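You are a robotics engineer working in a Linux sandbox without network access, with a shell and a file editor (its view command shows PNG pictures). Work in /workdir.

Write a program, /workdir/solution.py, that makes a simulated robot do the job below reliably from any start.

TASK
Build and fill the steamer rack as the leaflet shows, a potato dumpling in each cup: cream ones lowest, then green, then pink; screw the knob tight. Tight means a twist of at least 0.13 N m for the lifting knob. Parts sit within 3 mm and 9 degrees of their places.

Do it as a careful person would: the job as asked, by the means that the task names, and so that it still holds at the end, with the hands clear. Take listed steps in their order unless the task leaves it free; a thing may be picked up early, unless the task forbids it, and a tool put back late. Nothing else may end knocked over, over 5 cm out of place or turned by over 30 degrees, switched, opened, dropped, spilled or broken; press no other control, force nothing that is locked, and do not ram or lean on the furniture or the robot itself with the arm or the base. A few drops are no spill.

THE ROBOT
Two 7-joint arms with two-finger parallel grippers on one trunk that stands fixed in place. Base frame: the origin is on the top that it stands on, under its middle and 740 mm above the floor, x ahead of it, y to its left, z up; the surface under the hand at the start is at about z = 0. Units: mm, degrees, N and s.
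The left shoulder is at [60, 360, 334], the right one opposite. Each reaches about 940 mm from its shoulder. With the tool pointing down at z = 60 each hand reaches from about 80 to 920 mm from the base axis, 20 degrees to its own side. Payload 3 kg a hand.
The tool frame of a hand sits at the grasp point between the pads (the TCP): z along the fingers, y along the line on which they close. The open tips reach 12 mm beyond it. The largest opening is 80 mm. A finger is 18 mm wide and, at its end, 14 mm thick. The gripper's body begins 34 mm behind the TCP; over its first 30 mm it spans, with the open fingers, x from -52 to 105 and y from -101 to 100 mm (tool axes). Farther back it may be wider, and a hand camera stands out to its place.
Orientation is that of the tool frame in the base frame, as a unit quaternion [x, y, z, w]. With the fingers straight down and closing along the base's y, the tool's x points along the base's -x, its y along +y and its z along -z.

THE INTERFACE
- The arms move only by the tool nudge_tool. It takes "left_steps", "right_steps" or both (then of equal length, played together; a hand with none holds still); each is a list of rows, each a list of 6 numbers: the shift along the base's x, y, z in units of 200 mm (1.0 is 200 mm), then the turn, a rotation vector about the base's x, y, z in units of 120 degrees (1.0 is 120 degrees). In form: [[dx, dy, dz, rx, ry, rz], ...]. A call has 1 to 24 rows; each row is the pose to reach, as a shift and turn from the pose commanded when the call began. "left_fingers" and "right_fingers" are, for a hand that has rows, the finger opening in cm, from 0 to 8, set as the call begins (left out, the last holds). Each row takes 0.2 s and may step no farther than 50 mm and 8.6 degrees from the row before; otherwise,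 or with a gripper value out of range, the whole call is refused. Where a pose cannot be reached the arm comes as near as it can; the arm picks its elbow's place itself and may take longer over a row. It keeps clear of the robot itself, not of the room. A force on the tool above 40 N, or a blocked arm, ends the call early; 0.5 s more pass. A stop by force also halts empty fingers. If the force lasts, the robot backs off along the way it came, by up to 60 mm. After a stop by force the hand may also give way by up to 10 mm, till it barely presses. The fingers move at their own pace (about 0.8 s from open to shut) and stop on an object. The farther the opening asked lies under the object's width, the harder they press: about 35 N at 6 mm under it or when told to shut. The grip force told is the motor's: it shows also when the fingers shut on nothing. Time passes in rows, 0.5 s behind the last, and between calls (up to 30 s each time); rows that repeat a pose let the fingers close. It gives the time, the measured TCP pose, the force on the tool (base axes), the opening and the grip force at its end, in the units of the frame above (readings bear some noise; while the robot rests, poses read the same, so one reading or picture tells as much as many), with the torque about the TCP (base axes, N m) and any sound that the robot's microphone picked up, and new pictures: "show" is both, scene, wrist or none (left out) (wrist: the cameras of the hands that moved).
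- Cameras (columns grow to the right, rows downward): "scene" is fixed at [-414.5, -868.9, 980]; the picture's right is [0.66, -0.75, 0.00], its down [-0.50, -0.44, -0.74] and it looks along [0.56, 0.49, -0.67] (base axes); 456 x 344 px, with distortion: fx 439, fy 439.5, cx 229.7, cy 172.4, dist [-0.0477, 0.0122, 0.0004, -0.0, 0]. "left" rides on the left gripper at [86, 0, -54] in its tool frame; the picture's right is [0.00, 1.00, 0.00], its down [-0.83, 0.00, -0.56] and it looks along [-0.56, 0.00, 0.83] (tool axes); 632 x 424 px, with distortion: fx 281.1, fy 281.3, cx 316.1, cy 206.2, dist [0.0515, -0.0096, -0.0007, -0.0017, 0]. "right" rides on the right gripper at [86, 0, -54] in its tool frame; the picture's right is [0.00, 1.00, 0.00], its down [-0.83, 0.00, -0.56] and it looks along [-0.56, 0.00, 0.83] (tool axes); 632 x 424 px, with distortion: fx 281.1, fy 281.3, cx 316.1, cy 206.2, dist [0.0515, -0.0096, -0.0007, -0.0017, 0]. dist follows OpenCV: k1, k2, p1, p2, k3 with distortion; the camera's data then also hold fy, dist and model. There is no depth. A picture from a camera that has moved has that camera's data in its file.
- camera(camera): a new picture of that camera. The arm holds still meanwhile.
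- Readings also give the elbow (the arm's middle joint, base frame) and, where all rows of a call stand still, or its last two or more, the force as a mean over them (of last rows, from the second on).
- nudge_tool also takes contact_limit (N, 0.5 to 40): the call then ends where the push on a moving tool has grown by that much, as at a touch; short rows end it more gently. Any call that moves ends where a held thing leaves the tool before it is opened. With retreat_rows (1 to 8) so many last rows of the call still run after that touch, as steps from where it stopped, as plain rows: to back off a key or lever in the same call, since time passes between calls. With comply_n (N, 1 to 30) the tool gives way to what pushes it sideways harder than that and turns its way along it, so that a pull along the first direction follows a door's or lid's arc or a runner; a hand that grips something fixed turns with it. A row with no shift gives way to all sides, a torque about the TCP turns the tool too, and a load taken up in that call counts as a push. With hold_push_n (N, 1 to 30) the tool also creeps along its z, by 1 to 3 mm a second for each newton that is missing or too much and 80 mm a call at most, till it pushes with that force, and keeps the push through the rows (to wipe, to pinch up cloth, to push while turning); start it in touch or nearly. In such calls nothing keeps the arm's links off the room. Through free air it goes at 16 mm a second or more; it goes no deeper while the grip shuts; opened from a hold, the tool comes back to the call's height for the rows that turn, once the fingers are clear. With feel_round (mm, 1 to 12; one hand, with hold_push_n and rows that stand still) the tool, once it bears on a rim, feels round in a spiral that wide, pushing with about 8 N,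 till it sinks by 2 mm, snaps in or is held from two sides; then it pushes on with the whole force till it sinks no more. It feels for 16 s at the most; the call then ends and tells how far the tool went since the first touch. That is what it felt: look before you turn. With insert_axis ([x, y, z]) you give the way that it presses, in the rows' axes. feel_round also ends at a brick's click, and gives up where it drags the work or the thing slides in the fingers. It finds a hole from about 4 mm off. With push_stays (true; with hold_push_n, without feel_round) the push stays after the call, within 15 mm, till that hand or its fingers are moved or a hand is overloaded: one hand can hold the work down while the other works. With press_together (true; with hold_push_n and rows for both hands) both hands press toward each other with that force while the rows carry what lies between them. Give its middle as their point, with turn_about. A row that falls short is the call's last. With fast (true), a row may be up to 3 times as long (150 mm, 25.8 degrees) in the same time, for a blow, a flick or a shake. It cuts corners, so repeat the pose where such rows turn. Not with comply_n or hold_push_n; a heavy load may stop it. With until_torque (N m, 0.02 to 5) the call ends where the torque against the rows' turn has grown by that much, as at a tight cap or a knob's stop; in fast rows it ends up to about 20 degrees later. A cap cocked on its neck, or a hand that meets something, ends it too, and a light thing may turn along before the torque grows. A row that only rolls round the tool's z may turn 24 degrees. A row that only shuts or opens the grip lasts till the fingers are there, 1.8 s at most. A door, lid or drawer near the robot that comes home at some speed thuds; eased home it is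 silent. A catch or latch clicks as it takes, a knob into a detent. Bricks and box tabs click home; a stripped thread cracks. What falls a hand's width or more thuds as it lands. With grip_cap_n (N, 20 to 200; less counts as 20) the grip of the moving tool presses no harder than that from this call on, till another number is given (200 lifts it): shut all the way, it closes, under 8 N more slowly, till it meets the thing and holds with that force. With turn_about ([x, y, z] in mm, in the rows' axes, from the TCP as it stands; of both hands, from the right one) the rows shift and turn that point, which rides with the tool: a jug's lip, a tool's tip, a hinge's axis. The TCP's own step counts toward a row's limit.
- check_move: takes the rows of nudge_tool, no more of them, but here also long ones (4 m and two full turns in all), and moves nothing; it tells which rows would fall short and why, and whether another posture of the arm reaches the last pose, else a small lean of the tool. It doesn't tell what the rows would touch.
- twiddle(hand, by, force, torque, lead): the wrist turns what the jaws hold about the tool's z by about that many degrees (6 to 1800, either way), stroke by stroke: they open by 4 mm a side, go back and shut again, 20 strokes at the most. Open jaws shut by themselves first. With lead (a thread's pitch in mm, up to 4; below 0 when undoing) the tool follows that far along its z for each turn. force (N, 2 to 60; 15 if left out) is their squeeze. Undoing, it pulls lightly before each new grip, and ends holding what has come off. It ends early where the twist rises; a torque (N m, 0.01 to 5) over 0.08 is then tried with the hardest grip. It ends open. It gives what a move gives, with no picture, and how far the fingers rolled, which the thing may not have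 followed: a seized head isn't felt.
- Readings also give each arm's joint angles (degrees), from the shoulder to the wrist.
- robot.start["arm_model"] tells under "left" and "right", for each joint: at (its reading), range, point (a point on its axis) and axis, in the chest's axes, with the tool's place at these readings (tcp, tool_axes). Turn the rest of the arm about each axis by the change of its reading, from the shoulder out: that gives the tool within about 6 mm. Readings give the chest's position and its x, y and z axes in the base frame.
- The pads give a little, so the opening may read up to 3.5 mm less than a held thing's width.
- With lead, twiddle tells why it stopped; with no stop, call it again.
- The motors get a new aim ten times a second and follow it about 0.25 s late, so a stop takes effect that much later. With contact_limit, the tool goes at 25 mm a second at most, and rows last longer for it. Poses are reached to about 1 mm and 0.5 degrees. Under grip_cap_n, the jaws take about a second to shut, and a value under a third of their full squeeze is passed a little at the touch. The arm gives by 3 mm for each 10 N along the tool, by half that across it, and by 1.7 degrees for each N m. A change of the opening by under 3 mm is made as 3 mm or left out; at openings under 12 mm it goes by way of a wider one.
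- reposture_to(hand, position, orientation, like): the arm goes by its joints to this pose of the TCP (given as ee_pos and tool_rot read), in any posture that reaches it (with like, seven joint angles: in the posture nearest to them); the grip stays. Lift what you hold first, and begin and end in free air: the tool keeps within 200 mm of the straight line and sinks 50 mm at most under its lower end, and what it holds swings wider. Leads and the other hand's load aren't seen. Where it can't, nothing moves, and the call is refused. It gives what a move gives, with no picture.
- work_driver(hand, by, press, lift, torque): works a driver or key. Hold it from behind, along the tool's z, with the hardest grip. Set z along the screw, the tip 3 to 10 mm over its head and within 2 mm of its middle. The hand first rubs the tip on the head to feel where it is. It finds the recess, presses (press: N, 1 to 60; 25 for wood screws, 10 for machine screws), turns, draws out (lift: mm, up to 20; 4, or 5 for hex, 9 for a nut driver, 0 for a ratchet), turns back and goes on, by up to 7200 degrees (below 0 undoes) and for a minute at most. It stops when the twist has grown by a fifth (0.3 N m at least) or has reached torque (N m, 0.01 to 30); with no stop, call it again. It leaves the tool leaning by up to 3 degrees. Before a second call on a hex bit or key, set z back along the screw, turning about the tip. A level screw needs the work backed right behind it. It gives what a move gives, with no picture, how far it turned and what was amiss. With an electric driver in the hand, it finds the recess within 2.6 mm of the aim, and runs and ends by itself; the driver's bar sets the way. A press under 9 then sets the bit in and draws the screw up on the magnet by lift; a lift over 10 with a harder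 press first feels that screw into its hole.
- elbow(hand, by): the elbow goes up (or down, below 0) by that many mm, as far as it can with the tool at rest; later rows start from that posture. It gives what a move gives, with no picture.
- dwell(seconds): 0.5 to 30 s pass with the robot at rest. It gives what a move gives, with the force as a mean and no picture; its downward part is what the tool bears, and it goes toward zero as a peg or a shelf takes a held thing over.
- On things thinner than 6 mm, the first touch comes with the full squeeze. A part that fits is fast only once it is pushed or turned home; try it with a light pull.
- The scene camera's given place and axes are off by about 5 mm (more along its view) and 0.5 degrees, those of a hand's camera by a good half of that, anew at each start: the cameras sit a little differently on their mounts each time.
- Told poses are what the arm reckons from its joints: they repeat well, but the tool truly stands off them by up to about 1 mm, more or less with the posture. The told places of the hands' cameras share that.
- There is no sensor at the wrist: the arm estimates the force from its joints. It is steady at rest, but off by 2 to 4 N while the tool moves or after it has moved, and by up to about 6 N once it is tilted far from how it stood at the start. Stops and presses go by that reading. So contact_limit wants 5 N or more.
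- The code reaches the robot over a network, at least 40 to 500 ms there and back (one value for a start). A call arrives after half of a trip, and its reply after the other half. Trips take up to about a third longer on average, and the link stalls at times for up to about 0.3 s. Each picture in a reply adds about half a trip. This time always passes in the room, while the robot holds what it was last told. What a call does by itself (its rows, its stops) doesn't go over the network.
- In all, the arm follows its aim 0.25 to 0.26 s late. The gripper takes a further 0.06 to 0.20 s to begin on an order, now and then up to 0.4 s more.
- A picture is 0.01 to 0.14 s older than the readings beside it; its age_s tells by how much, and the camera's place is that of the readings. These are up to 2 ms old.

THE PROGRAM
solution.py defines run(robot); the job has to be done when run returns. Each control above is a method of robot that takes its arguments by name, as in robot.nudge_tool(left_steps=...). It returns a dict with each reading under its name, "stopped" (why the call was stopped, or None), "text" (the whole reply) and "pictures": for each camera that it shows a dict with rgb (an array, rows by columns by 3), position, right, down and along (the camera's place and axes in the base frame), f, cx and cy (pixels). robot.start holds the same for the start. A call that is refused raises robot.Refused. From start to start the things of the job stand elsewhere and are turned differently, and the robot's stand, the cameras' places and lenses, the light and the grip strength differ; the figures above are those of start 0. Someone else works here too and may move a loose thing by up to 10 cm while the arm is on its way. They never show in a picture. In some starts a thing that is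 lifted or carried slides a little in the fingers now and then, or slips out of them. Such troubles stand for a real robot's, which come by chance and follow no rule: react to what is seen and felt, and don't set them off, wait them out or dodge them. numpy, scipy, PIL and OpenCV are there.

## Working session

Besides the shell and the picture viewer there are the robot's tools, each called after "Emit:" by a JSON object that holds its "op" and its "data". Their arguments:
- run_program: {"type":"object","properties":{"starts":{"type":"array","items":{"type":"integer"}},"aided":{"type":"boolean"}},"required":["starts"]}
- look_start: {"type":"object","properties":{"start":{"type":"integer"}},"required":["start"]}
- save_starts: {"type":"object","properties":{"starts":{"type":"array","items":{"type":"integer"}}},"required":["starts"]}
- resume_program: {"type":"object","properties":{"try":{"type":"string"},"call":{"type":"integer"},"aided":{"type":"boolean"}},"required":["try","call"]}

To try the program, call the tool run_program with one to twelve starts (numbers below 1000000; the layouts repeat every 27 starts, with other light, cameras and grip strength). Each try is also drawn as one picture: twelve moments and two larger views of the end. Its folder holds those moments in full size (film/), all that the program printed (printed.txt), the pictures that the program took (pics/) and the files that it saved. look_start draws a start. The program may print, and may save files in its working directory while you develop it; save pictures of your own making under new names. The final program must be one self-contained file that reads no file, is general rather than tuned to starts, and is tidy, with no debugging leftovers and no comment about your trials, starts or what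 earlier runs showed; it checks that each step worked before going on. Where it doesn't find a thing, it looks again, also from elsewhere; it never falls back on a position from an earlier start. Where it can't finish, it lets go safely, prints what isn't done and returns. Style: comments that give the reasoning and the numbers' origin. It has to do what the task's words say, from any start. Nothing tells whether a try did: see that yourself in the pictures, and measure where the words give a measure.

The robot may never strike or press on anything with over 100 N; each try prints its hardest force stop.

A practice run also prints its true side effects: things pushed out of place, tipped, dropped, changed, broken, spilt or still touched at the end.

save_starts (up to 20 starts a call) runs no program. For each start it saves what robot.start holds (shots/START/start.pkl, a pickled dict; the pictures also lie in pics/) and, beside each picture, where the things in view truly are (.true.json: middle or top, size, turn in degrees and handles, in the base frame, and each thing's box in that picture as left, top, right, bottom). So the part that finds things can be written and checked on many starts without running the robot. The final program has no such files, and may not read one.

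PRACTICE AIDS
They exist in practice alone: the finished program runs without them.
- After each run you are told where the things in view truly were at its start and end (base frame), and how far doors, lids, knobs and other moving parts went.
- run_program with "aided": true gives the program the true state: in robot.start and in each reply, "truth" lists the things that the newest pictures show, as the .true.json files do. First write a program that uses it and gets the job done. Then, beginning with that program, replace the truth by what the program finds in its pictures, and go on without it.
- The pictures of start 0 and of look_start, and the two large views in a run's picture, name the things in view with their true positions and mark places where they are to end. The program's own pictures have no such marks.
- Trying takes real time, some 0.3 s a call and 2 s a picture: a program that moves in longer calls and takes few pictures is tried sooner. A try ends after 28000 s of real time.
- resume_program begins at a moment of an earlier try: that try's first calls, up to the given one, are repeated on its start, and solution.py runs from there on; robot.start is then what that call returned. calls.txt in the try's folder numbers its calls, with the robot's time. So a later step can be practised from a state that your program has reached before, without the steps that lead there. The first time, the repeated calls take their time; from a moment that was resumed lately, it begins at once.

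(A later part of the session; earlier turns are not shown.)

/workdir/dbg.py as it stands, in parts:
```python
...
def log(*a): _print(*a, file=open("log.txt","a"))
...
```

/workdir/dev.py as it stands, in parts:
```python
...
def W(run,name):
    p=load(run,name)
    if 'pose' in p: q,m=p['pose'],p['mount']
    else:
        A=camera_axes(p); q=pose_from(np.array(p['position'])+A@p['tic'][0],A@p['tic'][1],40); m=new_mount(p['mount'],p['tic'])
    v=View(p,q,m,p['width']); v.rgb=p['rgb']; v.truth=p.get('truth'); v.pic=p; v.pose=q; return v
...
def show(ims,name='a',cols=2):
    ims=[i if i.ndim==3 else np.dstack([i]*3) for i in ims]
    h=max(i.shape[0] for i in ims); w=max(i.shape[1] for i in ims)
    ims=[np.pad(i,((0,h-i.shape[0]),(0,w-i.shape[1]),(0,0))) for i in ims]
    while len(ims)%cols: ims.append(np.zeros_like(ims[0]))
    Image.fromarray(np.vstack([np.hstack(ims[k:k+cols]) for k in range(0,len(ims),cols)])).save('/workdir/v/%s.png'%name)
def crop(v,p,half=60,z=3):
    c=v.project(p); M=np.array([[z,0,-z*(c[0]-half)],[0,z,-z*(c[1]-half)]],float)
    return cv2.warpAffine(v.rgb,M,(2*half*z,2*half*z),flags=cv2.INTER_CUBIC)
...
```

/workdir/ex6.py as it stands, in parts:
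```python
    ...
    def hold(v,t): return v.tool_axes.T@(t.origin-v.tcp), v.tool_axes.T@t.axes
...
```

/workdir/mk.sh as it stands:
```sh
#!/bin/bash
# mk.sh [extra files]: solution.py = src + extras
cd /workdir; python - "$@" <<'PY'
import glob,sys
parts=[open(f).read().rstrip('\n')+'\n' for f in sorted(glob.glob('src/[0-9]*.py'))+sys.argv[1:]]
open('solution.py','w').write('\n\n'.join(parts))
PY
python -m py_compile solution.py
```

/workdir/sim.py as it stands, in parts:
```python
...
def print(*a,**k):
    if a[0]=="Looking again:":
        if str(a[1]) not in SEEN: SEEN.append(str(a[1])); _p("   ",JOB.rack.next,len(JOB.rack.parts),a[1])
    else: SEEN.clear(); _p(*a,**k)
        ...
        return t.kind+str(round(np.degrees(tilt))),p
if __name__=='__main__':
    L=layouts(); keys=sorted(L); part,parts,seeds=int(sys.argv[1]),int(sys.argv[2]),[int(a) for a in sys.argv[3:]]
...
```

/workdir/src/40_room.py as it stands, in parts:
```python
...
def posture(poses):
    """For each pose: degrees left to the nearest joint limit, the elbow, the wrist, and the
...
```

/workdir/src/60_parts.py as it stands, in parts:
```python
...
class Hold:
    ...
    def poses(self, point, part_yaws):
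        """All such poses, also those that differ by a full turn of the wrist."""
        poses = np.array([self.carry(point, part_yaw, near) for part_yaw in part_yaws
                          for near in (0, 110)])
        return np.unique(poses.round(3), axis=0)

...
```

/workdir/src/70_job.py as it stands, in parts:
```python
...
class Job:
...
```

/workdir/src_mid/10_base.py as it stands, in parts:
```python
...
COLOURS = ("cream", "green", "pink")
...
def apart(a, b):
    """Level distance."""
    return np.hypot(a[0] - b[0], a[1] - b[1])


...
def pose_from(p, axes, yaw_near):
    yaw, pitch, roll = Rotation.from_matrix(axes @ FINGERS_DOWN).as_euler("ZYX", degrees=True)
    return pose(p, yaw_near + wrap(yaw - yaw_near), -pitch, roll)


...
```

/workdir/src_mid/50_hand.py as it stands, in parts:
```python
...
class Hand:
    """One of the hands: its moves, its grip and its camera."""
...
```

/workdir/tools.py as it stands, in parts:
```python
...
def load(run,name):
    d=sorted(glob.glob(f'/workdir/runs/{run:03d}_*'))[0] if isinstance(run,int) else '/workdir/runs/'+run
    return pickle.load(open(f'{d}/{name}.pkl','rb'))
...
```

View /workdir/v/a.png

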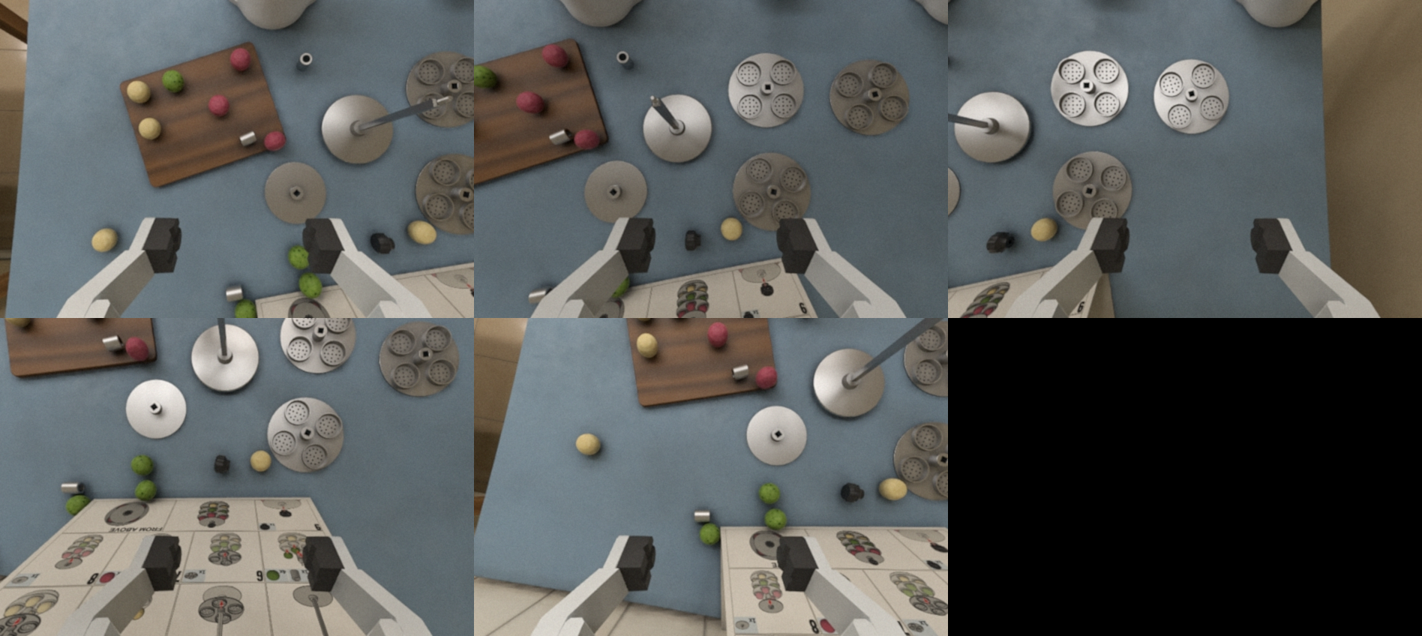

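```bash
cd /workdir
cat > ex23.py <<'EOF'
_nudge=Hand.nudge; _take=Job.take; DROP=dict(job=None,left=None)
def take(self,thing,grip):
    DROP['job']=self; DROP['left']=None; k='d' if thing.kind in COLOURS else thing.kind
    if DROP['budget'][k]>0 and DROP['rng'].random()<DROP['p'][k]:
        DROP['budget'][k]-=1; DROP['left']=int(DROP['rng'].choice([3,4,8,10,12,15,18,22,26]))
    _take(self,thing,grip)
Job.take=take
def nudge(self,poses,opening=None,**o):
    job=DROP['job']
    if job and job.hold and DROP['left'] is not None and not job.threaded and opening is None and not o:
        if DROP['left']<=len(poses):
            _nudge(self,list(poses[:DROP['left']])); DROP['left']=None
            log('DROP',job.hold.thing.kind,self.pose,'post',job.rack.post); _nudge(self,[self.pose]*3,opening=job.wide+6); job.hold=None
            return 'a held thing left the tool (test)'
        DROP['left']-=len(poses)
    return _nudge(self,poses,opening,**o)
Hand.nudge=nudge
_inspect=Job.inspect
def inspect(self,thing):
    r=_inspect(self,thing); T=self.robot.camera(camera='right').get('truth') or []
    T=[t for t in T if apart(t['centre'],thing.at)<25 and ('dumpling' in t['name'] or 'tube' in t['name'] or 'knob' in t['name'])]
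    log('     ->',r,thing.at,'true',*[(t['name'][:6],t['centre'],t['tilt']) for t in T]); return r
Job.inspect=inspect
_run2=run
def run(robot):
    DROP.update(rng=np.random.default_rng(int(abs(robot.start['left_ee_pos'][0])*10)+1),budget=dict(tube=2,knob=2,d=3,lid=1,tray=1),p=dict(tube=0.6,knob=0.7,d=0.3,lid=0.5,tray=0.2))
    _run2(robot)
EOF
./mk.sh dbg.py ex23.py
```

```text
(no output)
```

Emit:
{"op": "run_program", "data": {"starts": [113,115,127,134,109,111], "aided": true}}

```text
start 113: the program ran to its end; ended at 7638 s after 4579 calls; force stops 0; side effects: none; picture: runs/045_start113/film.png
truly, at the start (base frame, mm): steamer foot middle [328.0, -199.0, 94.0], turned -88.0 degrees; plain dumpling middle [230.0, -583.0, 25.0], turned -92.0 degrees; plain dumpling middle [374.0, -589.0, 25.0], turned -92.0 degrees; plain dumpling middle [302.0, -586.0, 25.0], turned -92.0 degrees; plain dumpling middle [235.0, -448.0, 25.0], turned -92.0 degrees; steamer tray middle [257.0, -28.0, 9.0], turned -86.0 degrees; spacer tube middle [198.0, -143.0, 14.0], turned -112.0 degrees; spinach dumpling middle [376.0, -521.0, 25.0], turned -92.0 degrees; spinach dumpling middle [382.0, -385.0, 25.0], turned -92.0 degrees; spinach dumpling middle [232.0, -516.0, 25.0], turned -92.0 degrees; spinach dumpling middle [304.0, -518.0, 25.0], turned -92.0 degrees; steamer tray middle [460.0, -10.0, 9.0], turned -104.0 degrees; spacer tube middle [177.0, -195.0, 14.0], turned -92.0 degrees; beet dumpling middle [307.0, -450.0, 25.0], turned -92.0 degrees; beet dumpling middle [379.0, -453.0, 25.0], turned -92.0 degrees; beet dumpling middle [238.0, -380.0, 25.0], turned -92.0 degrees
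truly, at the end (base frame, mm): steamer foot middle [362.0, -193.0, 94.0], turned -61.0 degrees; plain dumpling middle [-58.0, -452.0, 19.0], turned 41.0 degrees; plain dumpling middle [349.0, -237.0, 42.0], turned -116.0 degrees; plain dumpling middle [375.0, -148.0, 42.0], turned -37.0 degrees; plain dumpling middle [407.0, -204.0, 42.0], turned -108.0 degrees; steamer tray middle [362.0, -193.0, 33.0], turned -151.0 degrees; spacer tube middle [198.0, -143.0, 14.0], turned -112.0 degrees; spinach dumpling middle [377.0, -523.0, 25.0], turned -96.0 degrees; spinach dumpling middle [382.0, -385.0, 25.0], turned -92.0 degrees; spinach dumpling middle [233.0, -516.0, 25.0], turned -92.0 degrees; spinach dumpling middle [304.0, -518.0, 25.0], turned -92.0 degrees; steamer tray middle [460.0, -10.0, 9.0], turned -104.0 degrees; spacer tube middle [177.0, -195.0, 14.0], turned -92.0 degrees; beet dumpling middle [522.0, -86.0, 15.0], turned -125.0 degrees; beet dumpling middle [380.0, -452.0, 25.0], turned -90.0 degrees; beet dumpling middle [241.0, -369.0, 25.0], turned -102.0 degrees
ing left the tool (test)
Looking again: a move was cut short: a held thing left the tool (test)
Looking again: no loose cream dumpling is in sight
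Looking again: no loose cream dumpling is in sight
Looking again: no loose cream dumpling is in sight
Looking again: no loose cream dumpling is in sight
Looking again: no loose cream dumpling is in sight
Looking again: no loose cream dumpling is in sight
Looking again: no loose cream dumpling is in sight
Looking again: no loose cream dumpling is in sight
Looking again: no loose cream dumpling is in sight
Looking again: no loose cream dumpling is in sight
Looking again: no loose cream dumpling is in sight
Looking again: no loose cream dumpling is in sight
Looking again: no loose cream dumpling is in sight
Looking again: no loose cream dumpling is in sight
Looking again: no loose cream dumpling is in sight
Looking again: no loose cream dumpling is in sight
Looking again: no loose cream dumpling is in sight
Looking again: no loose cream dumpling is in sight
Looking again: no loose cream dumpling is in sight
Looking again: no loose cream dumpling is in sight
Looking again: no loose cream dumpling is in sight
Looking again: no loose cream dumpling is in sight
Looking again: no loose cream dumpling is in sight
Looking again: no loose cream dumpling is in sight
Looking again: no loose cream dumpling is in sight
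Looking again: no loose cream dumpling is in sight
Looking again: no loose cream dumpling is in sight
Looking again: no loose cream dumpling is in sight
Looking again: no loose cream dumpling is in sight
Looking again: no loose cream dumpling is in sight
Looking again: no loose cream dumpling is in sight
Looking again: no loose cream dumpling is in sight
Looking again: no loose cream dumpling is in sight
Looking again: no loose cream dumpling is in sight
Looking again: no loose cream dumpling is in sight
Looking again: no loose cream dumpling is in sight
Looking again: no loose cream dumpling is in sight
Looking again: no loose cream dumpling is in sight
Looking again: no loose cream dumpling is in sight
Looking again: no loose cream dumpling is in sight
Looking again: no loose cream dumpling is in sight
Looking again: no loose cream dumpling is in sight
Looking again: no loose cream dumpling is in sight
Looking again: no loose cream dumpling is in sight
Looking again: no loose cream dumpling is in sight
Looking again: no loose cream dumpling is in sight
Not done: the leaflet's steps from the cream dumpling on.

start 115: the program ran to its end; ended at 1529 s after 870 calls; force stops 4, the hardest at 46 N; side effects: steam plain2 on the floor; picture: runs/045_start115/film.png
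truly, at the start (base frame, mm): steamer foot middle [393.0, -225.0, 94.0], turned -108.0 degrees; plain dumpling middle [223.0, -590.0, 25.0], turned -101.0 degrees; plain dumpling middle [365.0, -617.0, 25.0], turned -101.0 degrees; plain dumpling middle [294.0, -603.0, 25.0], turned -101.0 degrees; plain dumpling middle [249.0, -456.0, 25.0], turned -101.0 degrees; steamer tray middle [267.0, -36.0, 9.0], turned -89.0 degrees; spacer tube middle [273.0, -258.0, 14.0], turned -66.0 degrees; spinach dumpling middle [378.0, -550.0, 25.0], turned -101.0 degrees; spinach dumpling middle [404.0, -417.0, 25.0], turned -101.0 degrees; spinach dumpling middle [236.0, -523.0, 25.0], turned -101.0 degrees; spinach dumpling middle [307.0, -537.0, 25.0], turned -101.0 degrees; steamer tray middle [455.0, -20.0, 9.0], turned -103.0 degrees; spacer tube middle [221.0, -159.0, 14.0], turned -110.0 degrees; beet dumpling middle [320.0, -470.0, 25.0], turned -101.0 degrees; beet dumpling middle [391.0, -484.0, 25.0], turned -101.0 degrees; beet dumpling middle [262.0, -389.0, 25.0], turned -101.0 degrees
truly, at the end (base frame, mm): steamer foot middle [403.0, -234.0, 94.0], turned -70.0 degrees; plain dumpling middle [445.0, -255.0, 42.0], turned -137.0 degrees; plain dumpling middle [424.0, -192.0, 42.0], turned -53.0 degrees; plain dumpling middle [382.0, -276.0, 42.0], turned -123.0 degrees; steamer tray middle [267.0, -36.0, 9.0], turned -89.0 degrees; spacer tube middle [309.0, -107.0, 16.0], turned -57.0 degrees; spinach dumpling middle [378.0, -550.0, 25.0], turned -101.0 degrees; spinach dumpling middle [404.0, -417.0, 25.0], turned -101.0 degrees; spinach dumpling middle [236.0, -523.0, 25.0], turned -101.0 degrees; spinach dumpling middle [307.0, -537.0, 25.0], turned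 -101.0 degrees; steamer tray middle [403.0, -234.0, 33.0], turned -161.0 degrees; spacer tube middle [404.0, -234.0, 56.0], turned -43.0 degrees; beet dumpling middle [320.0, -470.0, 25.0], turned -101.0 degrees; beet dumpling middle [391.0, -484.0, 25.0], turned -101.0 degrees; beet dumpling middle [262.0, -390.0, 25.0], turned -101.0 degrees; beet dumpling middle [333.0, -403.0, 25.0], turned -101.0 degrees
Looking again: a move was cut short: a held thing left the tool (test)
Looking again: a move was cut short: a held thing left the tool (test)
Looking again: a move was cut short: a held thing left the tool (test)
Looking again: a move was cut short: a held thing left the tool (test)
Looking again: a move was cut short: stopped in row 5 (right hand): the arm was blocked (hand on somethin
Looking again: the cream dumpling is not where it seemed to be
Looking again: a move was cut short: stopped in row 16 (right hand): the force on the tool passed its lim
Looking again: a move was cut short: stopped in row 11 (right hand): the force on the tool passed its lim
Looking again: a move was cut short: stopped in row 13 (right hand): the force on the tool passed its lim
Looking again: no loose cream dumpling is in sight
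Looking again: a move was cut short: stopped in row 14 (right hand): the force on the tool passed its lim
Not done: the leaflet's steps from the cream dumpling on.

start 127: the program ran to its end; ended at 2444 s after 1458 calls; force stops 0; side effects: none; picture: runs/045_start127/film.png
truly, at the start (base frame, mm): steamer foot middle [373.0, -229.0, 94.0], turned -84.0 degrees; plain dumpling middle [250.0, -615.0, 25.0], turned -70.0 degrees; plain dumpling middle [385.0, -566.0, 25.0], turned -70.0 degrees; plain dumpling middle [318.0, -591.0, 25.0], turned -70.0 degrees; plain dumpling middle [203.0, -488.0, 25.0], turned -70.0 degrees; steamer tray middle [246.0, -15.0, 9.0], turned -88.0 degrees; spacer tube middle [242.0, -142.0, 14.0], turned -100.0 degrees; spinach dumpling middle [362.0, -502.0, 25.0], turned -70.0 degrees; spinach dumpling middle [315.0, -374.0, 25.0], turned -70.0 degrees; spinach dumpling middle [227.0, -552.0, 25.0], turned -70.0 degrees; spinach dumpling middle [294.0, -527.0, 25.0], turned -70.0 degrees; steamer tray middle [458.0, -12.0, 9.0], turned -102.0 degrees; spacer tube middle [179.0, -214.0, 14.0], turned -60.0 degrees; beet dumpling middle [271.0, -463.0, 25.0], turned -70.0 degrees; beet dumpling middle [338.0, -438.0, 25.0], turned -70.0 degrees; beet dumpling middle [180.0, -424.0, 25.0], turned -70.0 degrees
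truly, at the end (base frame, mm): steamer foot middle [395.0, -218.0, 94.0], turned -68.0 degrees; plain dumpling middle [377.0, -261.0, 41.0], turned -139.0 degrees; steamer tray middle [394.0, -217.0, 79.0], turned 22.0 degrees; spinach dumpling middle [375.0, -261.0, 87.0], turned -106.0 degrees; steamer tray middle [394.0, -218.0, 33.0], turned 112.0 degrees; beet dumpling middle [352.0, -200.0, 133.0], turned 49.0 degrees; beet dumpling middle [376.0, -262.0, 133.0], turned -148.0 degrees; beet dumpling middle [438.0, -236.0, 133.0], turned -88.0 degrees; steamer tray middle [395.0, -218.0, 125.0], turned 22.0 degrees; drip cover middle [395.0, -218.0, 169.0], turned -68.0 degrees; lifting knob middle [395.0, -218.0, 190.0], turned -132.0 degrees; steamer leaflet middle [671.0, -298.0, 133.0], turned -91.0 degrees
Looking again: a move was cut short: a held thing left the tool (test)
Looking again: a move was cut short: a held thing left the tool (test)
Looking again: the pink dumpling is not where it seemed to be
Looking again: a move was cut short: a held thing left the tool (test)
Looking again: a move was cut short: a held thing left the tool (test)
Looking again: a move was cut short: a held thing left the tool (test)
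Looking again: a move was cut short: a held thing left the tool (test)
Looking again: a move was cut short: a held thing left the tool (test)

start 134: the program ran to its end; ended at 1012 s after 659 calls; force stops 9, the hardest at 44 N; side effects: none; picture: runs/045_start134/film.png
truly, at the start (base frame, mm): steamer foot middle [329.0, -200.0, 94.0], turned -90.0 degrees; plain dumpling middle [272.0, -580.0, 25.0], turned -70.0 degrees; plain dumpling middle [408.0, -531.0, 25.0], turned -70.0 degrees; plain dumpling middle [340.0, -555.0, 25.0], turned -70.0 degrees; plain dumpling middle [226.0, -453.0, 25.0], turned -70.0 degrees; steamer tray middle [275.0, -20.0, 9.0], turned -82.0 degrees; spinach dumpling middle [384.0, -467.0, 25.0], turned -70.0 degrees; spinach dumpling middle [337.0, -339.0, 25.0], turned -70.0 degrees; spinach dumpling middle [249.0, -517.0, 25.0], turned -70.0 degrees; spinach dumpling middle [317.0, -492.0, 25.0], turned -70.0 degrees; steamer tray middle [460.0, -10.0, 9.0], turned -104.0 degrees; spacer tube middle [230.0, -189.0, 14.0], turned -83.0 degrees; beet dumpling middle [293.0, -428.0, 25.0], turned -70.0 degrees; beet dumpling middle [361.0, -403.0, 25.0], turned -70.0 degrees; beet dumpling middle [202.0, -389.0, 25.0], turned -70.0 degrees; beet dumpling middle [270.0, -364.0, 25.0], turned -70.0 degrees
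truly, at the end (base frame, mm): steamer foot middle [380.0, -185.0, 94.0], turned -61.0 degrees; plain dumpling middle [272.0, -580.0, 25.0], turned -69.0 degrees; plain dumpling middle [408.0, -531.0, 25.0], turned -70.0 degrees; plain dumpling middle [393.0, -140.0, 42.0], turned -27.0 degrees; plain dumpling middle [226.0, -453.0, 25.0], turned -70.0 degrees; steamer tray middle [275.0, -20.0, 9.0], turned -82.0 degrees; spacer tube middle [197.0, -139.0, 14.0], turned -77.0 degrees; spinach dumpling middle [384.0, -467.0, 25.0], turned -70.0 degrees; spinach dumpling middle [337.0, -339.0, 25.0], turned -70.0 degrees; spinach dumpling middle [249.0, -517.0, 25.0], turned -70.0 degrees; spinach dumpling middle [317.0, -492.0, 25.0], turned -70.0 degrees; steamer tray middle [380.0, -185.0, 33.0], turned -150.0 degrees; spacer tube middle [251.0, -54.0, 14.0], turned 56.0 degrees; beet dumpling middle [293.0, -428.0, 25.0], turned -70.0 degrees; beet dumpling middle [361.0, -403.0, 25.0], turned -70.0 degrees; beet dumpling middle [202.0, -389.0, 25.0], turned -70.0 degrees
Looking again: a move was cut short: a held thing left the tool (test)
Looking again: a move was cut short: stopped in row 9 (right hand): the force on the tool passed its limi
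Looking again: a move was cut short: a held thing left the tool (test)
Looking again: a move was cut short: stopped in row 10 (right hand): the force on the tool passed its lim
Looking again: a move was cut short: stopped in row 12 (right hand): the force on the tool passed its lim
Looking again: a move was cut short: stopped in row 20 (right hand): the force on the tool passed its lim
Looking again: a move was cut short: stopped in row 8 (right hand): the force on the tool passed its limi
Looking again: a move was cut short: stopped in row 17 (right hand): the force on the tool passed its lim
Looking again: a move was cut short: stopped in row 9 (right hand): the force on the tool passed its limi
Looking again: a move was cut short: stopped in row 8 (right hand): the force on the tool passed its limi
Looking again: a move was cut short: stopped in row 8 (right hand): the force on the tool passed its limi
Not done: the leaflet's steps from the cream dumpling on.

start 109: the program ran to its end; ended at 1150 s after 714 calls; force stops 1, the hardest at 40 N; side effects: none; picture: runs/045_start109/film.png
truly, at the start (base frame, mm): steamer foot middle [320.0, -204.0, 94.0], turned -89.0 degrees; plain dumpling middle [379.0, -592.0, 25.0], turned -79.0 degrees; plain dumpling middle [308.0, -606.0, 25.0], turned -79.0 degrees; plain dumpling middle [211.0, -487.0, 25.0], turned -79.0 degrees; steamer tray middle [265.0, -30.0, 9.0], turned -88.0 degrees; spacer tube middle [206.0, -159.0, 14.0], turned -71.0 degrees; spinach dumpling middle [365.0, -526.0, 25.0], turned -79.0 degrees; spinach dumpling middle [339.0, -392.0, 25.0], turned -79.0 degrees; spinach dumpling middle [224.0, -554.0, 25.0], turned -79.0 degrees; spinach dumpling middle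 [295.0, -540.0, 25.0], turned -79.0 degrees; steamer tray middle [458.0, -23.0, 9.0], turned -98.0 degrees; spacer tube middle [193.0, -208.0, 14.0], turned -89.0 degrees; beet dumpling middle [282.0, -473.0, 25.0], turned -79.0 degrees; beet dumpling middle [352.0, -459.0, 25.0], turned -79.0 degrees; beet dumpling middle [198.0, -421.0, 25.0], turned -79.0 degrees; beet dumpling middle [268.0, -406.0, 25.0], turned -79.0 degrees
truly, at the end (base frame, mm): steamer foot middle [354.0, -177.0, 94.0], turned -58.0 degrees; steamer tray middle [354.0, -177.0, 33.0], turned -60.0 degrees; spacer tube middle [206.0, -159.0, 14.0], turned -71.0 degrees; spinach dumpling middle [365.0, -526.0, 25.0], turned -79.0 degrees; spinach dumpling middle [339.0, -392.0, 25.0], turned -79.0 degrees; spinach dumpling middle [224.0, -554.0, 25.0], turned -79.0 degrees; spinach dumpling middle [295.0, -540.0, 25.0], turned -79.0 degrees; steamer tray middle [354.0, -177.0, 65.0], turned -148.0 degrees; spacer tube middle [192.0, -208.0, 14.0], turned -89.0 degrees; beet dumpling middle [282.0, -473.0, 25.0], turned -79.0 degrees; beet dumpling middle [352.0, -459.0, 25.0], turned -79.0 degrees; beet dumpling middle [198.0, -421.0, 25.0], turned -79.0 degrees; beet dumpling middle [268.0, -406.0, 25.0], turned -79.0 degrees; steamer tray middle [234.0, 184.0, 9.0], turned -66.0 degrees; spacer tube middle [261.0, -311.0, 14.0], turned -125.0 degrees; drip cover middle [532.0, 170.0, 7.0], turned -100.0 degrees
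Looking again: a move was cut short: a held thing left the tool (test)
Looking again: a move was cut short: a held thing left the tool (test)
Looking again: a move was cut short: a held thing left the tool (test)
Looking again: a move was cut short: a held thing left the tool (test)
Looking again: the tray is not on its seat
Looking again: a move was cut short: stopped in row 11 (right hand): the force on the tool passed its lim
Looking again: the rack is not where it was
Looking again: the rack is not where it was
Looking again: the rack is not where it was
Looking again: the rack is not where it was
Looking again: the rack is not where it was
Looking again: the rack is not where it was
Looking again: the rack is not where it was
Not done: the leaflet's steps from the cream dumpling on.

start 111: the program ran to its end; ended at 3720 s after 2325 calls; force stops 0; side effects: none; picture: runs/045_start111/film.png
truly, at the start (base frame, mm): steamer foot middle [379.0, -217.0, 94.0], turned -109.0 degrees; plain dumpling middle [255.0, -604.0, 25.0], turned -72.0 degrees; plain dumpling middle [392.0, -561.0, 25.0], turned -72.0 degrees; plain dumpling middle [324.0, -583.0, 25.0], turned -72.0 degrees; plain dumpling middle [214.0, -475.0, 25.0], turned -72.0 degrees; spinach dumpling middle [372.0, -496.0, 25.0], turned -72.0 degrees; spinach dumpling middle [330.0, -366.0, 25.0], turned -72.0 degrees; spinach dumpling middle [235.0, -540.0, 25.0], turned -72.0 degrees; spinach dumpling middle [303.0, -518.0, 25.0], turned -72.0 degrees; steamer tray middle [463.0, -27.0, 9.0], turned -95.0 degrees; beet dumpling middle [282.0, -453.0, 25.0], turned -72.0 degrees; beet dumpling middle [351.0, -431.0, 25.0], turned -72.0 degrees; beet dumpling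 middle [193.0, -410.0, 25.0], turned -72.0 degrees; beet dumpling middle [262.0, -388.0, 25.0], turned -72.0 degrees; steamer tray middle [243.0, 205.0, 9.0], turned -88.0 degrees; spacer tube middle [243.0, -264.0, 14.0], turned -109.0 degrees
truly, at the end (base frame, mm): steamer foot middle [380.0, -205.0, 94.0], turned -64.0 degrees; plain dumpling middle [364.0, -250.0, 42.0], turned -117.0 degrees; steamer tray middle [380.0, -205.0, 79.0], turned -154.0 degrees; spinach dumpling middle [364.0, -249.0, 88.0], turned -137.0 degrees; steamer tray middle [380.0, -205.0, 33.0], turned -154.0 degrees; spacer tube middle [380.0, -205.0, 148.0], turned -151.0 degrees; beet dumpling middle [364.0, -250.0, 134.0], turned -32.0 degrees; beet dumpling middle [395.0, -161.0, 134.0], turned -26.0 degrees; beet dumpling middle [183.0, -404.0, 24.0], turned -71.0 degrees; beet dumpling middle [424.0, -220.0, 133.0], turned -64.0 degrees; steamer tray middle [380.0, -205.0, 125.0], turned 26.0 degrees; drip cover middle [473.0, 187.0, 7.0], turned -101.0 degrees; lifting knob middle [246.0, 38.0, 14.0], turned -140.0 degrees; steamer leaflet middle [713.0, -262.0, 133.0], turned -91.0 degrees
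Looking again: a move was cut short: a held thing left the tool (test)
Looking again: a move was cut short: a held thing left the tool (test)
Looking again: a move was cut short: a held thing left the tool (test)
Looking again: a move was cut short: a held thing left the tool (test)
Looking again: a move was cut short: a held thing left the tool (test)
Looking again: a move was cut short: a held thing left the tool (test)
Looking again: a move was cut short: a held thing left the tool (test)
Looking again: the pink dumpling is not in the fingers as it was
Looking again: the pink dumpling is not where it seemed to be
Looking again: no loose pink dumpling is in sight
Looking again: no loose pink dumpling is in sight
Looking again: no loose pink dumpling is in sight
Looking again: no loose pink dumpling is in sight
Looking again: no loose pink dumpling is in sight
Looking again: no loose pink dumpling is in sight
Looking again: no loose pink dumpling is in sight
Looking again: no loose pink dumpling is in sight
Looking again: no loose pink dumpling is in sight
Looking again: no loose pink dumpling is in sight
Looking again: no loose pink dumpling is in sight
Looking again: no loose pink dumpling is in sight
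Looking again: no loose pink dumpling is in sight
Looking again: no loose pink dumpling is in sight
Looking again: no loose pink dumpling is in sight
Looking again: no loose pink dumpling is in sight
Looking again: no loose pink dumpling is in sight
Not done: the leaflet's steps from the pink dumpling on.
```

```bash
cd /workdir; grep -E "DROP|inspected|  ->|Looking|lumps|regrip|aside|  ! " runs/045_start134/log.txt | cut -c1-210 | head -40; grep -m1 "force on the tool" runs/045_start134/log.txt | cut -c1-600
```

```text
   lumps knob 0.8 1.0 [ 524. -254.    0.]
   lumps knob 0.8 1.0 [ 524. -252.    0.]
   inspected knob [ 522.44 -258.5    13.92] [-1.56 -6.5  -2.08] 7.75 3.4 010 011 012
     -> True [ 522.44 -258.5     0.  ] true
   inspected knob [ 523.18 -258.53   13.79] [ 0.73 -0.03 -2.21] 2.0 3.26 017 018 019
     -> True [ 523.18 -258.53    0.  ] true
   regrip knob [ 523.18 -258.53    0.  ] [0. 0. 1.] [ 522.65 -258.83   20.68   30.    -25.      0.  ] 6.0
   aside [ 614.42 -561.79    0.  ] 100.44 [ 614.19 -561.42   20.65  -50.    -25.      0.  ] 11.0
   inspected knob [ 613.95 -562.38   13.9 ] [-0.34 -0.43 -2.1 ] 5.99 3.29 020 021 022
     -> True [ 613.95 -562.38    0.  ] true
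DROP tube [ 357.2  -178.9   228.4    75.13  -37.53    0.18] post [ 380.19 -184.53    0.  ]
  ! 156 nudge_tool 234.3 {'heard': 'thud'}
Looking again: a move was cut short: a held thing left the tool (test)
   lumps tube 0.8 0.66 [578. -54.   0.]
   lumps knob 0.8 0.58 [ 452. -150.    0.]
   lumps tube 0.8 0.64 [ 620. -572.    0.]
   lumps knob 0.8 0.94 [ 620. -572.    0.]
   lumps tube 0.8 0.64 [ 620. -572.    0.]
   lumps knob 0.8 0.94 [ 620. -572.    0.]
   lumps knob 0.8 0.99 [ 616. -558.    0.]
  ! 209 nudge_tool 318.4 {'stopped': 'stopped in row 9 (right hand): the force on the tool passed its limit at 40 N (the readings are from after the stop); the commanded pose is now the measured one'}
Looking again: a move was cut short: stopped in row 9 (right hand): the force on the tool passed its limit at 40 N (the readings are from after the stop); the commanded pose is now the measured one
   lumps knob 0.8 0.88 [ 612. -568.    0.]
   inspected knob [ 614.31 -561.83   13.7 ] [ 2.31  6.17 -2.3 ] 1.21 3.73 059 060 061
     -> True [ 614.31 -561.83    0.  ] true
DROP cream [ 271.7  -580.1   120.5   -14.95  -25.04   -0.03] post [ 380.09 -184.33    0.  ]
Looking again: a move was cut short: a held thing left the tool (test)
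   lumps knob 0.8 0.57 [ 452. -150.    0.]
   lumps knob 0.8 0.56 [812. 112.   0.]
   lumps knob 0.8 0.56 [812. 112.   0.]
   lumps knob 0.8 0.99 [ 616. -556.    0.]
   inspected cream [ 271.65 -579.95   24.85] [ 1.38  0.48 -1.15] 9.42 3.32 084 085 086
     -> True [ 271.65 -579.95   10.  ] true ('plain ', [272.0, -580.0, 25.0], 0)
   inspected cream [624.44 -15.23  18.32] [ 0.41  6.48 -7.68] 83.67 1.74 087 088 089
     -> False [624.03 -21.71  10.  ] true
  ! 363 nudge_tool 560.2 {'stopped': 'stopped in row 10 (right hand): the force on the tool passed its limit at 40 N (the readings are from after the stop); the commanded pose is now the measured one'}
Looking again: a move was cut short: stopped in row 10 (right hand): the force on the tool passed its limit at 40 N (the readings are from after the stop); the commanded pose is now the measured one
   lumps knob 0.8 0.5 [ 656. -674.    0.]
   lumps knob 0.8 0.56 [ 670. -240.    0.]
   lumps knob 0.8 0.69 [ 606. -562.    0.]
  ! 209 nudge_tool 318.4 {'stopped': 'stopped in row 9 (right hand): the force on the tool passed its limit at 40 N (the readings are from after the stop); the commanded pose is now the measured one'}
```

```bash
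cd /workdir && cat > t69.py <<'EOF'
exec(open('dev.py').read())
run=sys.argv[1]; A=np.loadtxt('runs/%s/arm.txt'%run)
for c in map(int,sys.argv[2:]):
    for a in A[A[:,0]<=c][-3:]:
        q=pose_from(a[2:5],Rotation.from_quat(a[5:9]).as_matrix(),40)
        print(int(a[0]),q[:5].round(),'q',a[9:16].round(),'el',a[16:19].round(),'model',posture(q[None])[1][0].round(),'F',a[21:24].round())
    print()
EOF
python t69.py 045_start134 $(grep -E "^  ! .*40 N" runs/045_start134/log.txt | awk '{print $2}' | head -4); python - <<'EOF'
import pickle
st=pickle.load(open('/workdir/runs/045_start134/state00.pkl','rb')); print(st['leaflet'])
st=pickle.load(open('/workdir/runs/045_start134/state05.pkl','rb')); print(st['leaflet'])
EOF
grep -E "^ *(20[6-9])\b" runs/045_start134/calls.txt | cut -c1-200
```

```text
205 [ 580. -442.  331.   10.  -15.] q [ -4.   5.  -3. 110.  -4.  79. -16.] el [ 169. -373.  642.] model [ 169. -372.  642.] F [ 1.  1. -0.]
208 [ 698. -392.  332.  108.  -28.] q [ -1.  13.   5. 106. -34.  59. -87.] el [ 209. -356.  625.] model [ 208. -348.  625.] F [0. 0. 2.]
209 [ 746. -374.  280.  144.  -36.] q [  -4.   17.    4.  113.  -47.   27. -107.] el [ 231. -367.  612.] model [ 231. -363.  612.] F [-0. -0.  6.]

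356 [629. -23.  92. -20.   0.] q [ 40.  38. -10. 101.   9.  41.  45.] el [ 268. -205.  533.] model [ 285. -233.  534.] F [-1.  1.  1.]
359 [625. -17.  91.  70.  -0.] q [ 26.  38.   6. 101.  -6.  42. -35.] el [ 290. -240.  532.] model [ 278. -219.  532.] F [1. 0. 0.]
363 [ 712. -264.   94.  122.  -24.] q [ 14.  36.  -3. 106. -38.  35. -80.] el [ 305. -303.  542.] model [ 305. -302.  542.] F [-2.  0.  2.]

407 [454. 170. 332.  -0. -38.] q [ 36.  42.  14.  58.  19. 106.  50.] el [ 268. -182.  513.] model [ 259. -174.  514.] F [1. 0. 1.]
410 [ 574. -370.  332.  -58.  -21.] q [  4.   2. -11. 114.  17.  78.  45.] el [ 155. -370.  646.] model [ 155. -363.  646.] F [2. 1. 0.]
411 [ 621. -578.  106.  -80.  -15.] q [ -8.  33. -18. 108.  28.  53.  37.] el [ 291. -417.  558.] model [ 274. -453.  562.] F [0. 2. 1.]

435 [ 580. -442.  332.   10.  -15.] q [  1.   5.  -9. 110.  -4.  79. -17.] el [ 170. -370.  642.] model [ 169. -376.  642.] F [-0.  1.  1.]
438 [ 580. -141.  331.   10.  -15.] q [ 17.  12.   5. 101.   2.  82.  12.] el [ 197. -310.  626.] model [ 198. -312.  626.] F [1. 1. 2.]
441 [ 612. -587.   85.  -80.  -15.] q [ -8.  35. -18. 108.  29.  51.  35.] el [ 298. -420.  550.] model [ 277. -466.  554.] F [1. 1. 1.]

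(array([ 599.03534987, -226.60352786,    0.        ]), array([0.99756405, 0.06975647, 0.        ]), np.float64(217.5))
(array([ 827., -491.,    0.]), array([1., 0., 0.]), np.float64(600.0))
206 302.1 s camera
207 313.1 s check_move
208 316.2 s nudge_tool
209 318.4 s nudge_tool
```

```bash
cd /workdir && grep -E "DROP|inspected|  ->|Looking|regrip|aside|  ! " runs/045_start113/log.txt | cut -c1-170 | sed -n 1,48p
```

```text
   inspected knob [ 502.43 -240.94   28.48] [ 4.43 11.06 12.48] 110.14 2.14 010 011 012
     -> False [ 498. -252.    0.] true
Looking again: the knob is not where it seemed to be
   inspected knob [ 496.44 -157.14   19.03] [2.44 2.86 3.03] 119.73 3.24 021 022 023
     -> True [ 496.44 -157.14    0.  ] true
   inspected knob [ 494.97 -157.33   18.55] [-1.47 -0.19  2.55] 120.94 3.33 028 029 030
     -> True [ 494.97 -157.33    0.  ] true
   regrip knob [ 494.97 -157.33    0.  ] [ 0.   -0.86 -0.51] [ 494.97 -157.94   26.63   90.29   35.      0.  ] 3.25
DROP knob [ 495.2  -157.9    53.     90.38   35.08   -0.12] post [ 362.44 -193.04    0.  ]
Looking again: a move was cut short: a held thing left the tool (test)
   inspected knob [ 493.63 -157.49   18.65] [-2.37  4.51  2.65] 122.44 3.35 039 040 041
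     -> True [ 493.63 -157.49    0.  ] true
   inspected knob [ 496.93 -157.25   19.08] [3.31 0.24 3.08] 123.72 3.33 042 043 044
     -> True [ 496.93 -157.25    0.  ] true
   regrip knob [ 496.93 -157.25    0.  ] [-0.42 -0.72 -0.56] [ 497.22 -156.75   26.19   59.98   20.      0.  ] 4.07
   aside [ 614.42 -561.79    0.  ] 62.55 [ 616.65 -566.94   18.03  -60.    -52.      0.  ] 11.0
DROP knob [ 452.3  -271.4   120.9    26.93    0.06   -0.25] post [ 362.24 -192.74    0.  ]
  ! 197 nudge_tool 291.8 {'heard': 'thud'}
Looking again: a move was cut short: a held thing left the tool (test)
   inspected knob [ 387.04 -319.74   14.06] [-2.96 -1.74 -1.94] 179.7 4.97 053 054 055
     -> True [ 387.04 -319.74    0.  ] true
   inspected cream [ 229.52 -583.9    25.23] [1.52 0.1  9.23] 9.68 3.62 056 057 058
     -> True [ 229.52 -583.9    10.  ] true ('plain ', [230.0, -583.0, 25.0], 0)
   inspected tube [ 339.27 -311.84   13.84] [-0.9  -0.06 -2.16] 0.45 5.19 059 060 061
     -> True [ 339.27 -311.84    0.  ] true
   regrip tube [ 339.27 -311.84    0.  ] [0. 0. 1.] [ 338.67 -311.84   31.68    0.    -25.      0.  ] 6.0
   aside [ 498.33 -398.35    0.  ] 51.75 [ 497.64 -398.96   32.09   30.    -25.      0.  ] 11.0
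   inspected tube [ 498.91 -398.71   13.91] [ 0.43 -0.01 -2.09] 0.74 5.3 062 063 064
     -> True [ 498.91 -398.71    0.  ] true
   inspected knob [ 387.   -319.53   13.73] [-0.04  0.2  -2.27] 179.79 4.75 065 066 067
     -> True [ 387.   -319.53    0.  ] true
   regrip knob [ 387.   -319.53    0.  ] [-0.  0. -1.] [ 387.3  -320.07   26.04  118.86   35.      0.  ] 4.52
   aside [ 501.66 -520.75    0.  ] 45.5 [ 506.71 -531.81   19.8   -65.    -52.      0.  ] 11.0
   inspected knob [ 506.34 -529.23   12.95] [ 4.8  -8.49 -3.05] 12.72 3.34 068 069 070
     -> True [ 506.34 -529.23    0.  ] true
DROP tray [286.9  -69.1  228.4   10.49 -45.09   0.13] post [ 362.34 -192.94    0.  ]
  ! 359 nudge_tool 555.5 {'heard': 'thud'}
Looking again: a move was cut short: a held thing left the tool (test)
   inspected knob [ 506.8  -531.76   15.1 ] [ 0.8  -1.76 -0.9 ] 56.17 3.18 085 086 087
     -> True [ 506.8  -531.76    0.  ] true
   inspected knob [ 506.76 -531.72   15.08] [-0.04  0.04 -0.92] 55.42 3.21 088 089 090
     -> True [ 506.76 -531.72    0.  ] true
   regrip knob [ 506.76 -531.72    0.  ] [-0.38  0.73  0.57] [ 507.02 -532.23   22.53  -62.68   20.      0.  ] 3.55
   aside [258.63  65.96   0.  ] 41.09 [259.62  71.19  17.21  85.   -35.     0.  ] 11.0
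   inspected knob [259.09  64.98  13.31] [ 0.39 -1.   -2.69] 0.61 3.3 091 092 093
     -> True [259.09  64.98   0.  ] true
DROP cream [ 280.7  -435.9   224.8   -44.85  -24.68    0.19] post [ 362.67 -193.02    0.  ]
  ! 553 nudge_tool 853.0 {'heard': 'thud'}
```

```bash
cd /workdir && cat > t70.py <<'EOF'
exec(open('dev.py').read())
run=sys.argv[1]; ims=[]
for a in sys.argv[2:]:
    p,*xyz=a.split(':'); v=W(run,p)
    im=crop(v,np.array(list(map(float,xyz[:3]))),80,2).copy() if xyz else cv2.resize(v.rgb,(477,320))
    cv2.putText(im,p,(3,14),0,0.5,(255,255,0),1); ims.append(im)
show(ims,cols=3 if not xyz else 4)
EOF
python t70.py 045_start113 002 010 011 021 068 069; head -12 runs/045_start113/log.txt | cut -c1-150
```

```text
   lumps knob 0.8 0.99 [ 500. -254.    0.]
   lumps knob 0.8 0.99 [ 498. -252.    0.]
   post [-0.4 -0.2  0. ] 2.01
# 0 tray call 29 pic 9 t 37.3 cpu 8
   inspected knob [ 502.43 -240.94   28.48] [ 4.43 11.06 12.48] 110.14 2.14 010 011 012
     -> False [ 498. -252.    0.] true
Looking again: the knob is not where it seemed to be
# 1 tray call 43 pic 12 t 58.5 cpu 12
   post [0.  0.1 0. ] -0.01
   lumps knob 0.8 1.0 [ 494. -160.    0.]
# 2 tray call 69 pic 20 t 89.1 cpu 17
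   inspected knob [ 496.44 -157.14   19.03] [2.44 2.86 3.03] 119.73 3.24 021 022 023
```

View /workdir/v/a.png

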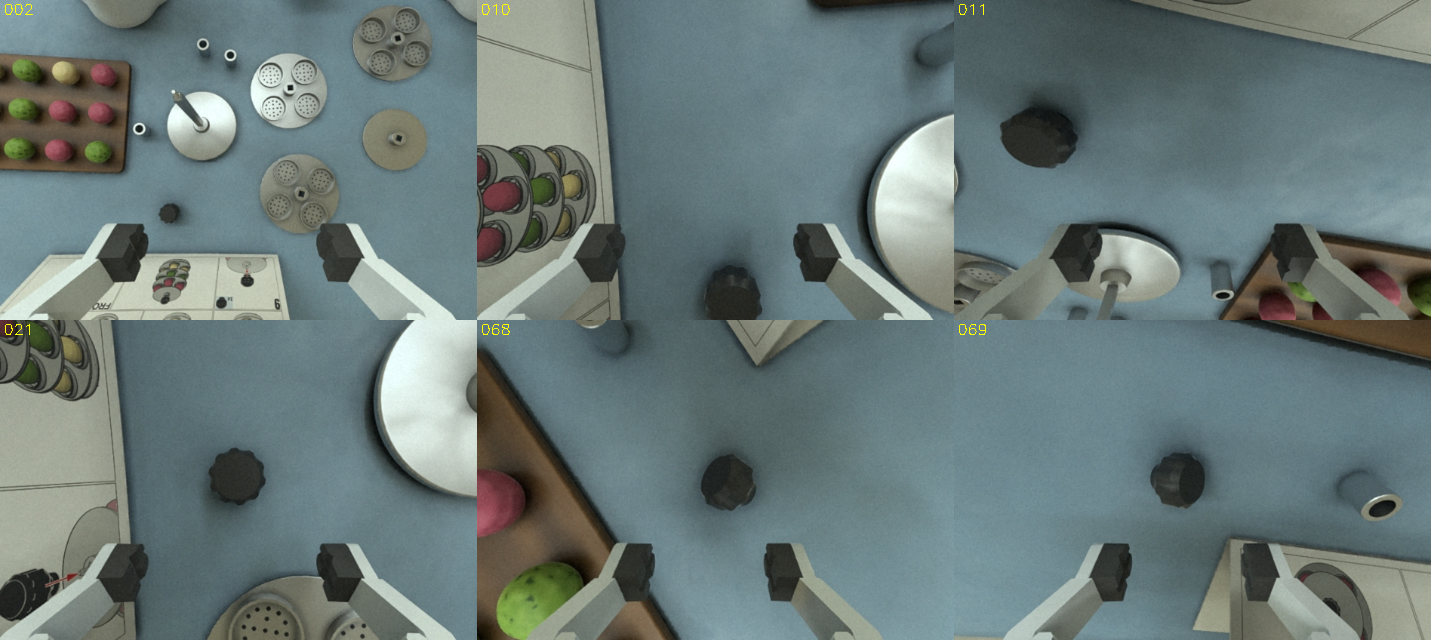

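```bash
cd /workdir && cat > t71.py <<'EOF'
exec(open('dev.py').read())
import re
def cases(pattern,kinds):
    out=[]
    for d in sorted(glob.glob('runs/'+pattern)):
        L=open(d+'/log.txt').read().split('\n')
        for i,l in enumerate(L):
            m=re.match(r'   inspected (\w+) \[(.*?)\] \[(.*?)\] (\S+) (\S+) (\d+) (\d+) (\d+)',l)
            if m and m[1] in kinds:
                mid=np.array(m[2].split(),float); out.append(dict(run=d[5:],kind=m[1],mid=mid,guess=mid-np.array(m[3].split(),float),tilt=float(m[4]),clear=float(m[5]),pics=m.groups()[5:],ok='True' in L[i+1],truth=L[i+1].split('true')[-1]))
    return out
if __name__=='__main__':
    C=cases('045*',['knob']); ims=[]; last=None; n=0
    for k,c in enumerate(C):
        if not c['ok'] or last is not None and last['run']==c['run'] and apart(last['mid'],c['mid'])<2.5: continue
        last=c
        for p in c['pics']:
            v=W(c['run'],p); im=crop(v,c['mid'],50,1).copy(); im=(255*(im/255.)**0.55).astype(np.uint8)
            if p==c['pics'][0]: cv2.putText(im,'%d:%d'%(k,c['tilt']),(1,11),0,0.4,(255,255,0),1)
            ims.append(im)
    print(len(C),len(ims)//3); show(ims,cols=15)
EOF
python t71.py
```

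```text
189 64
```

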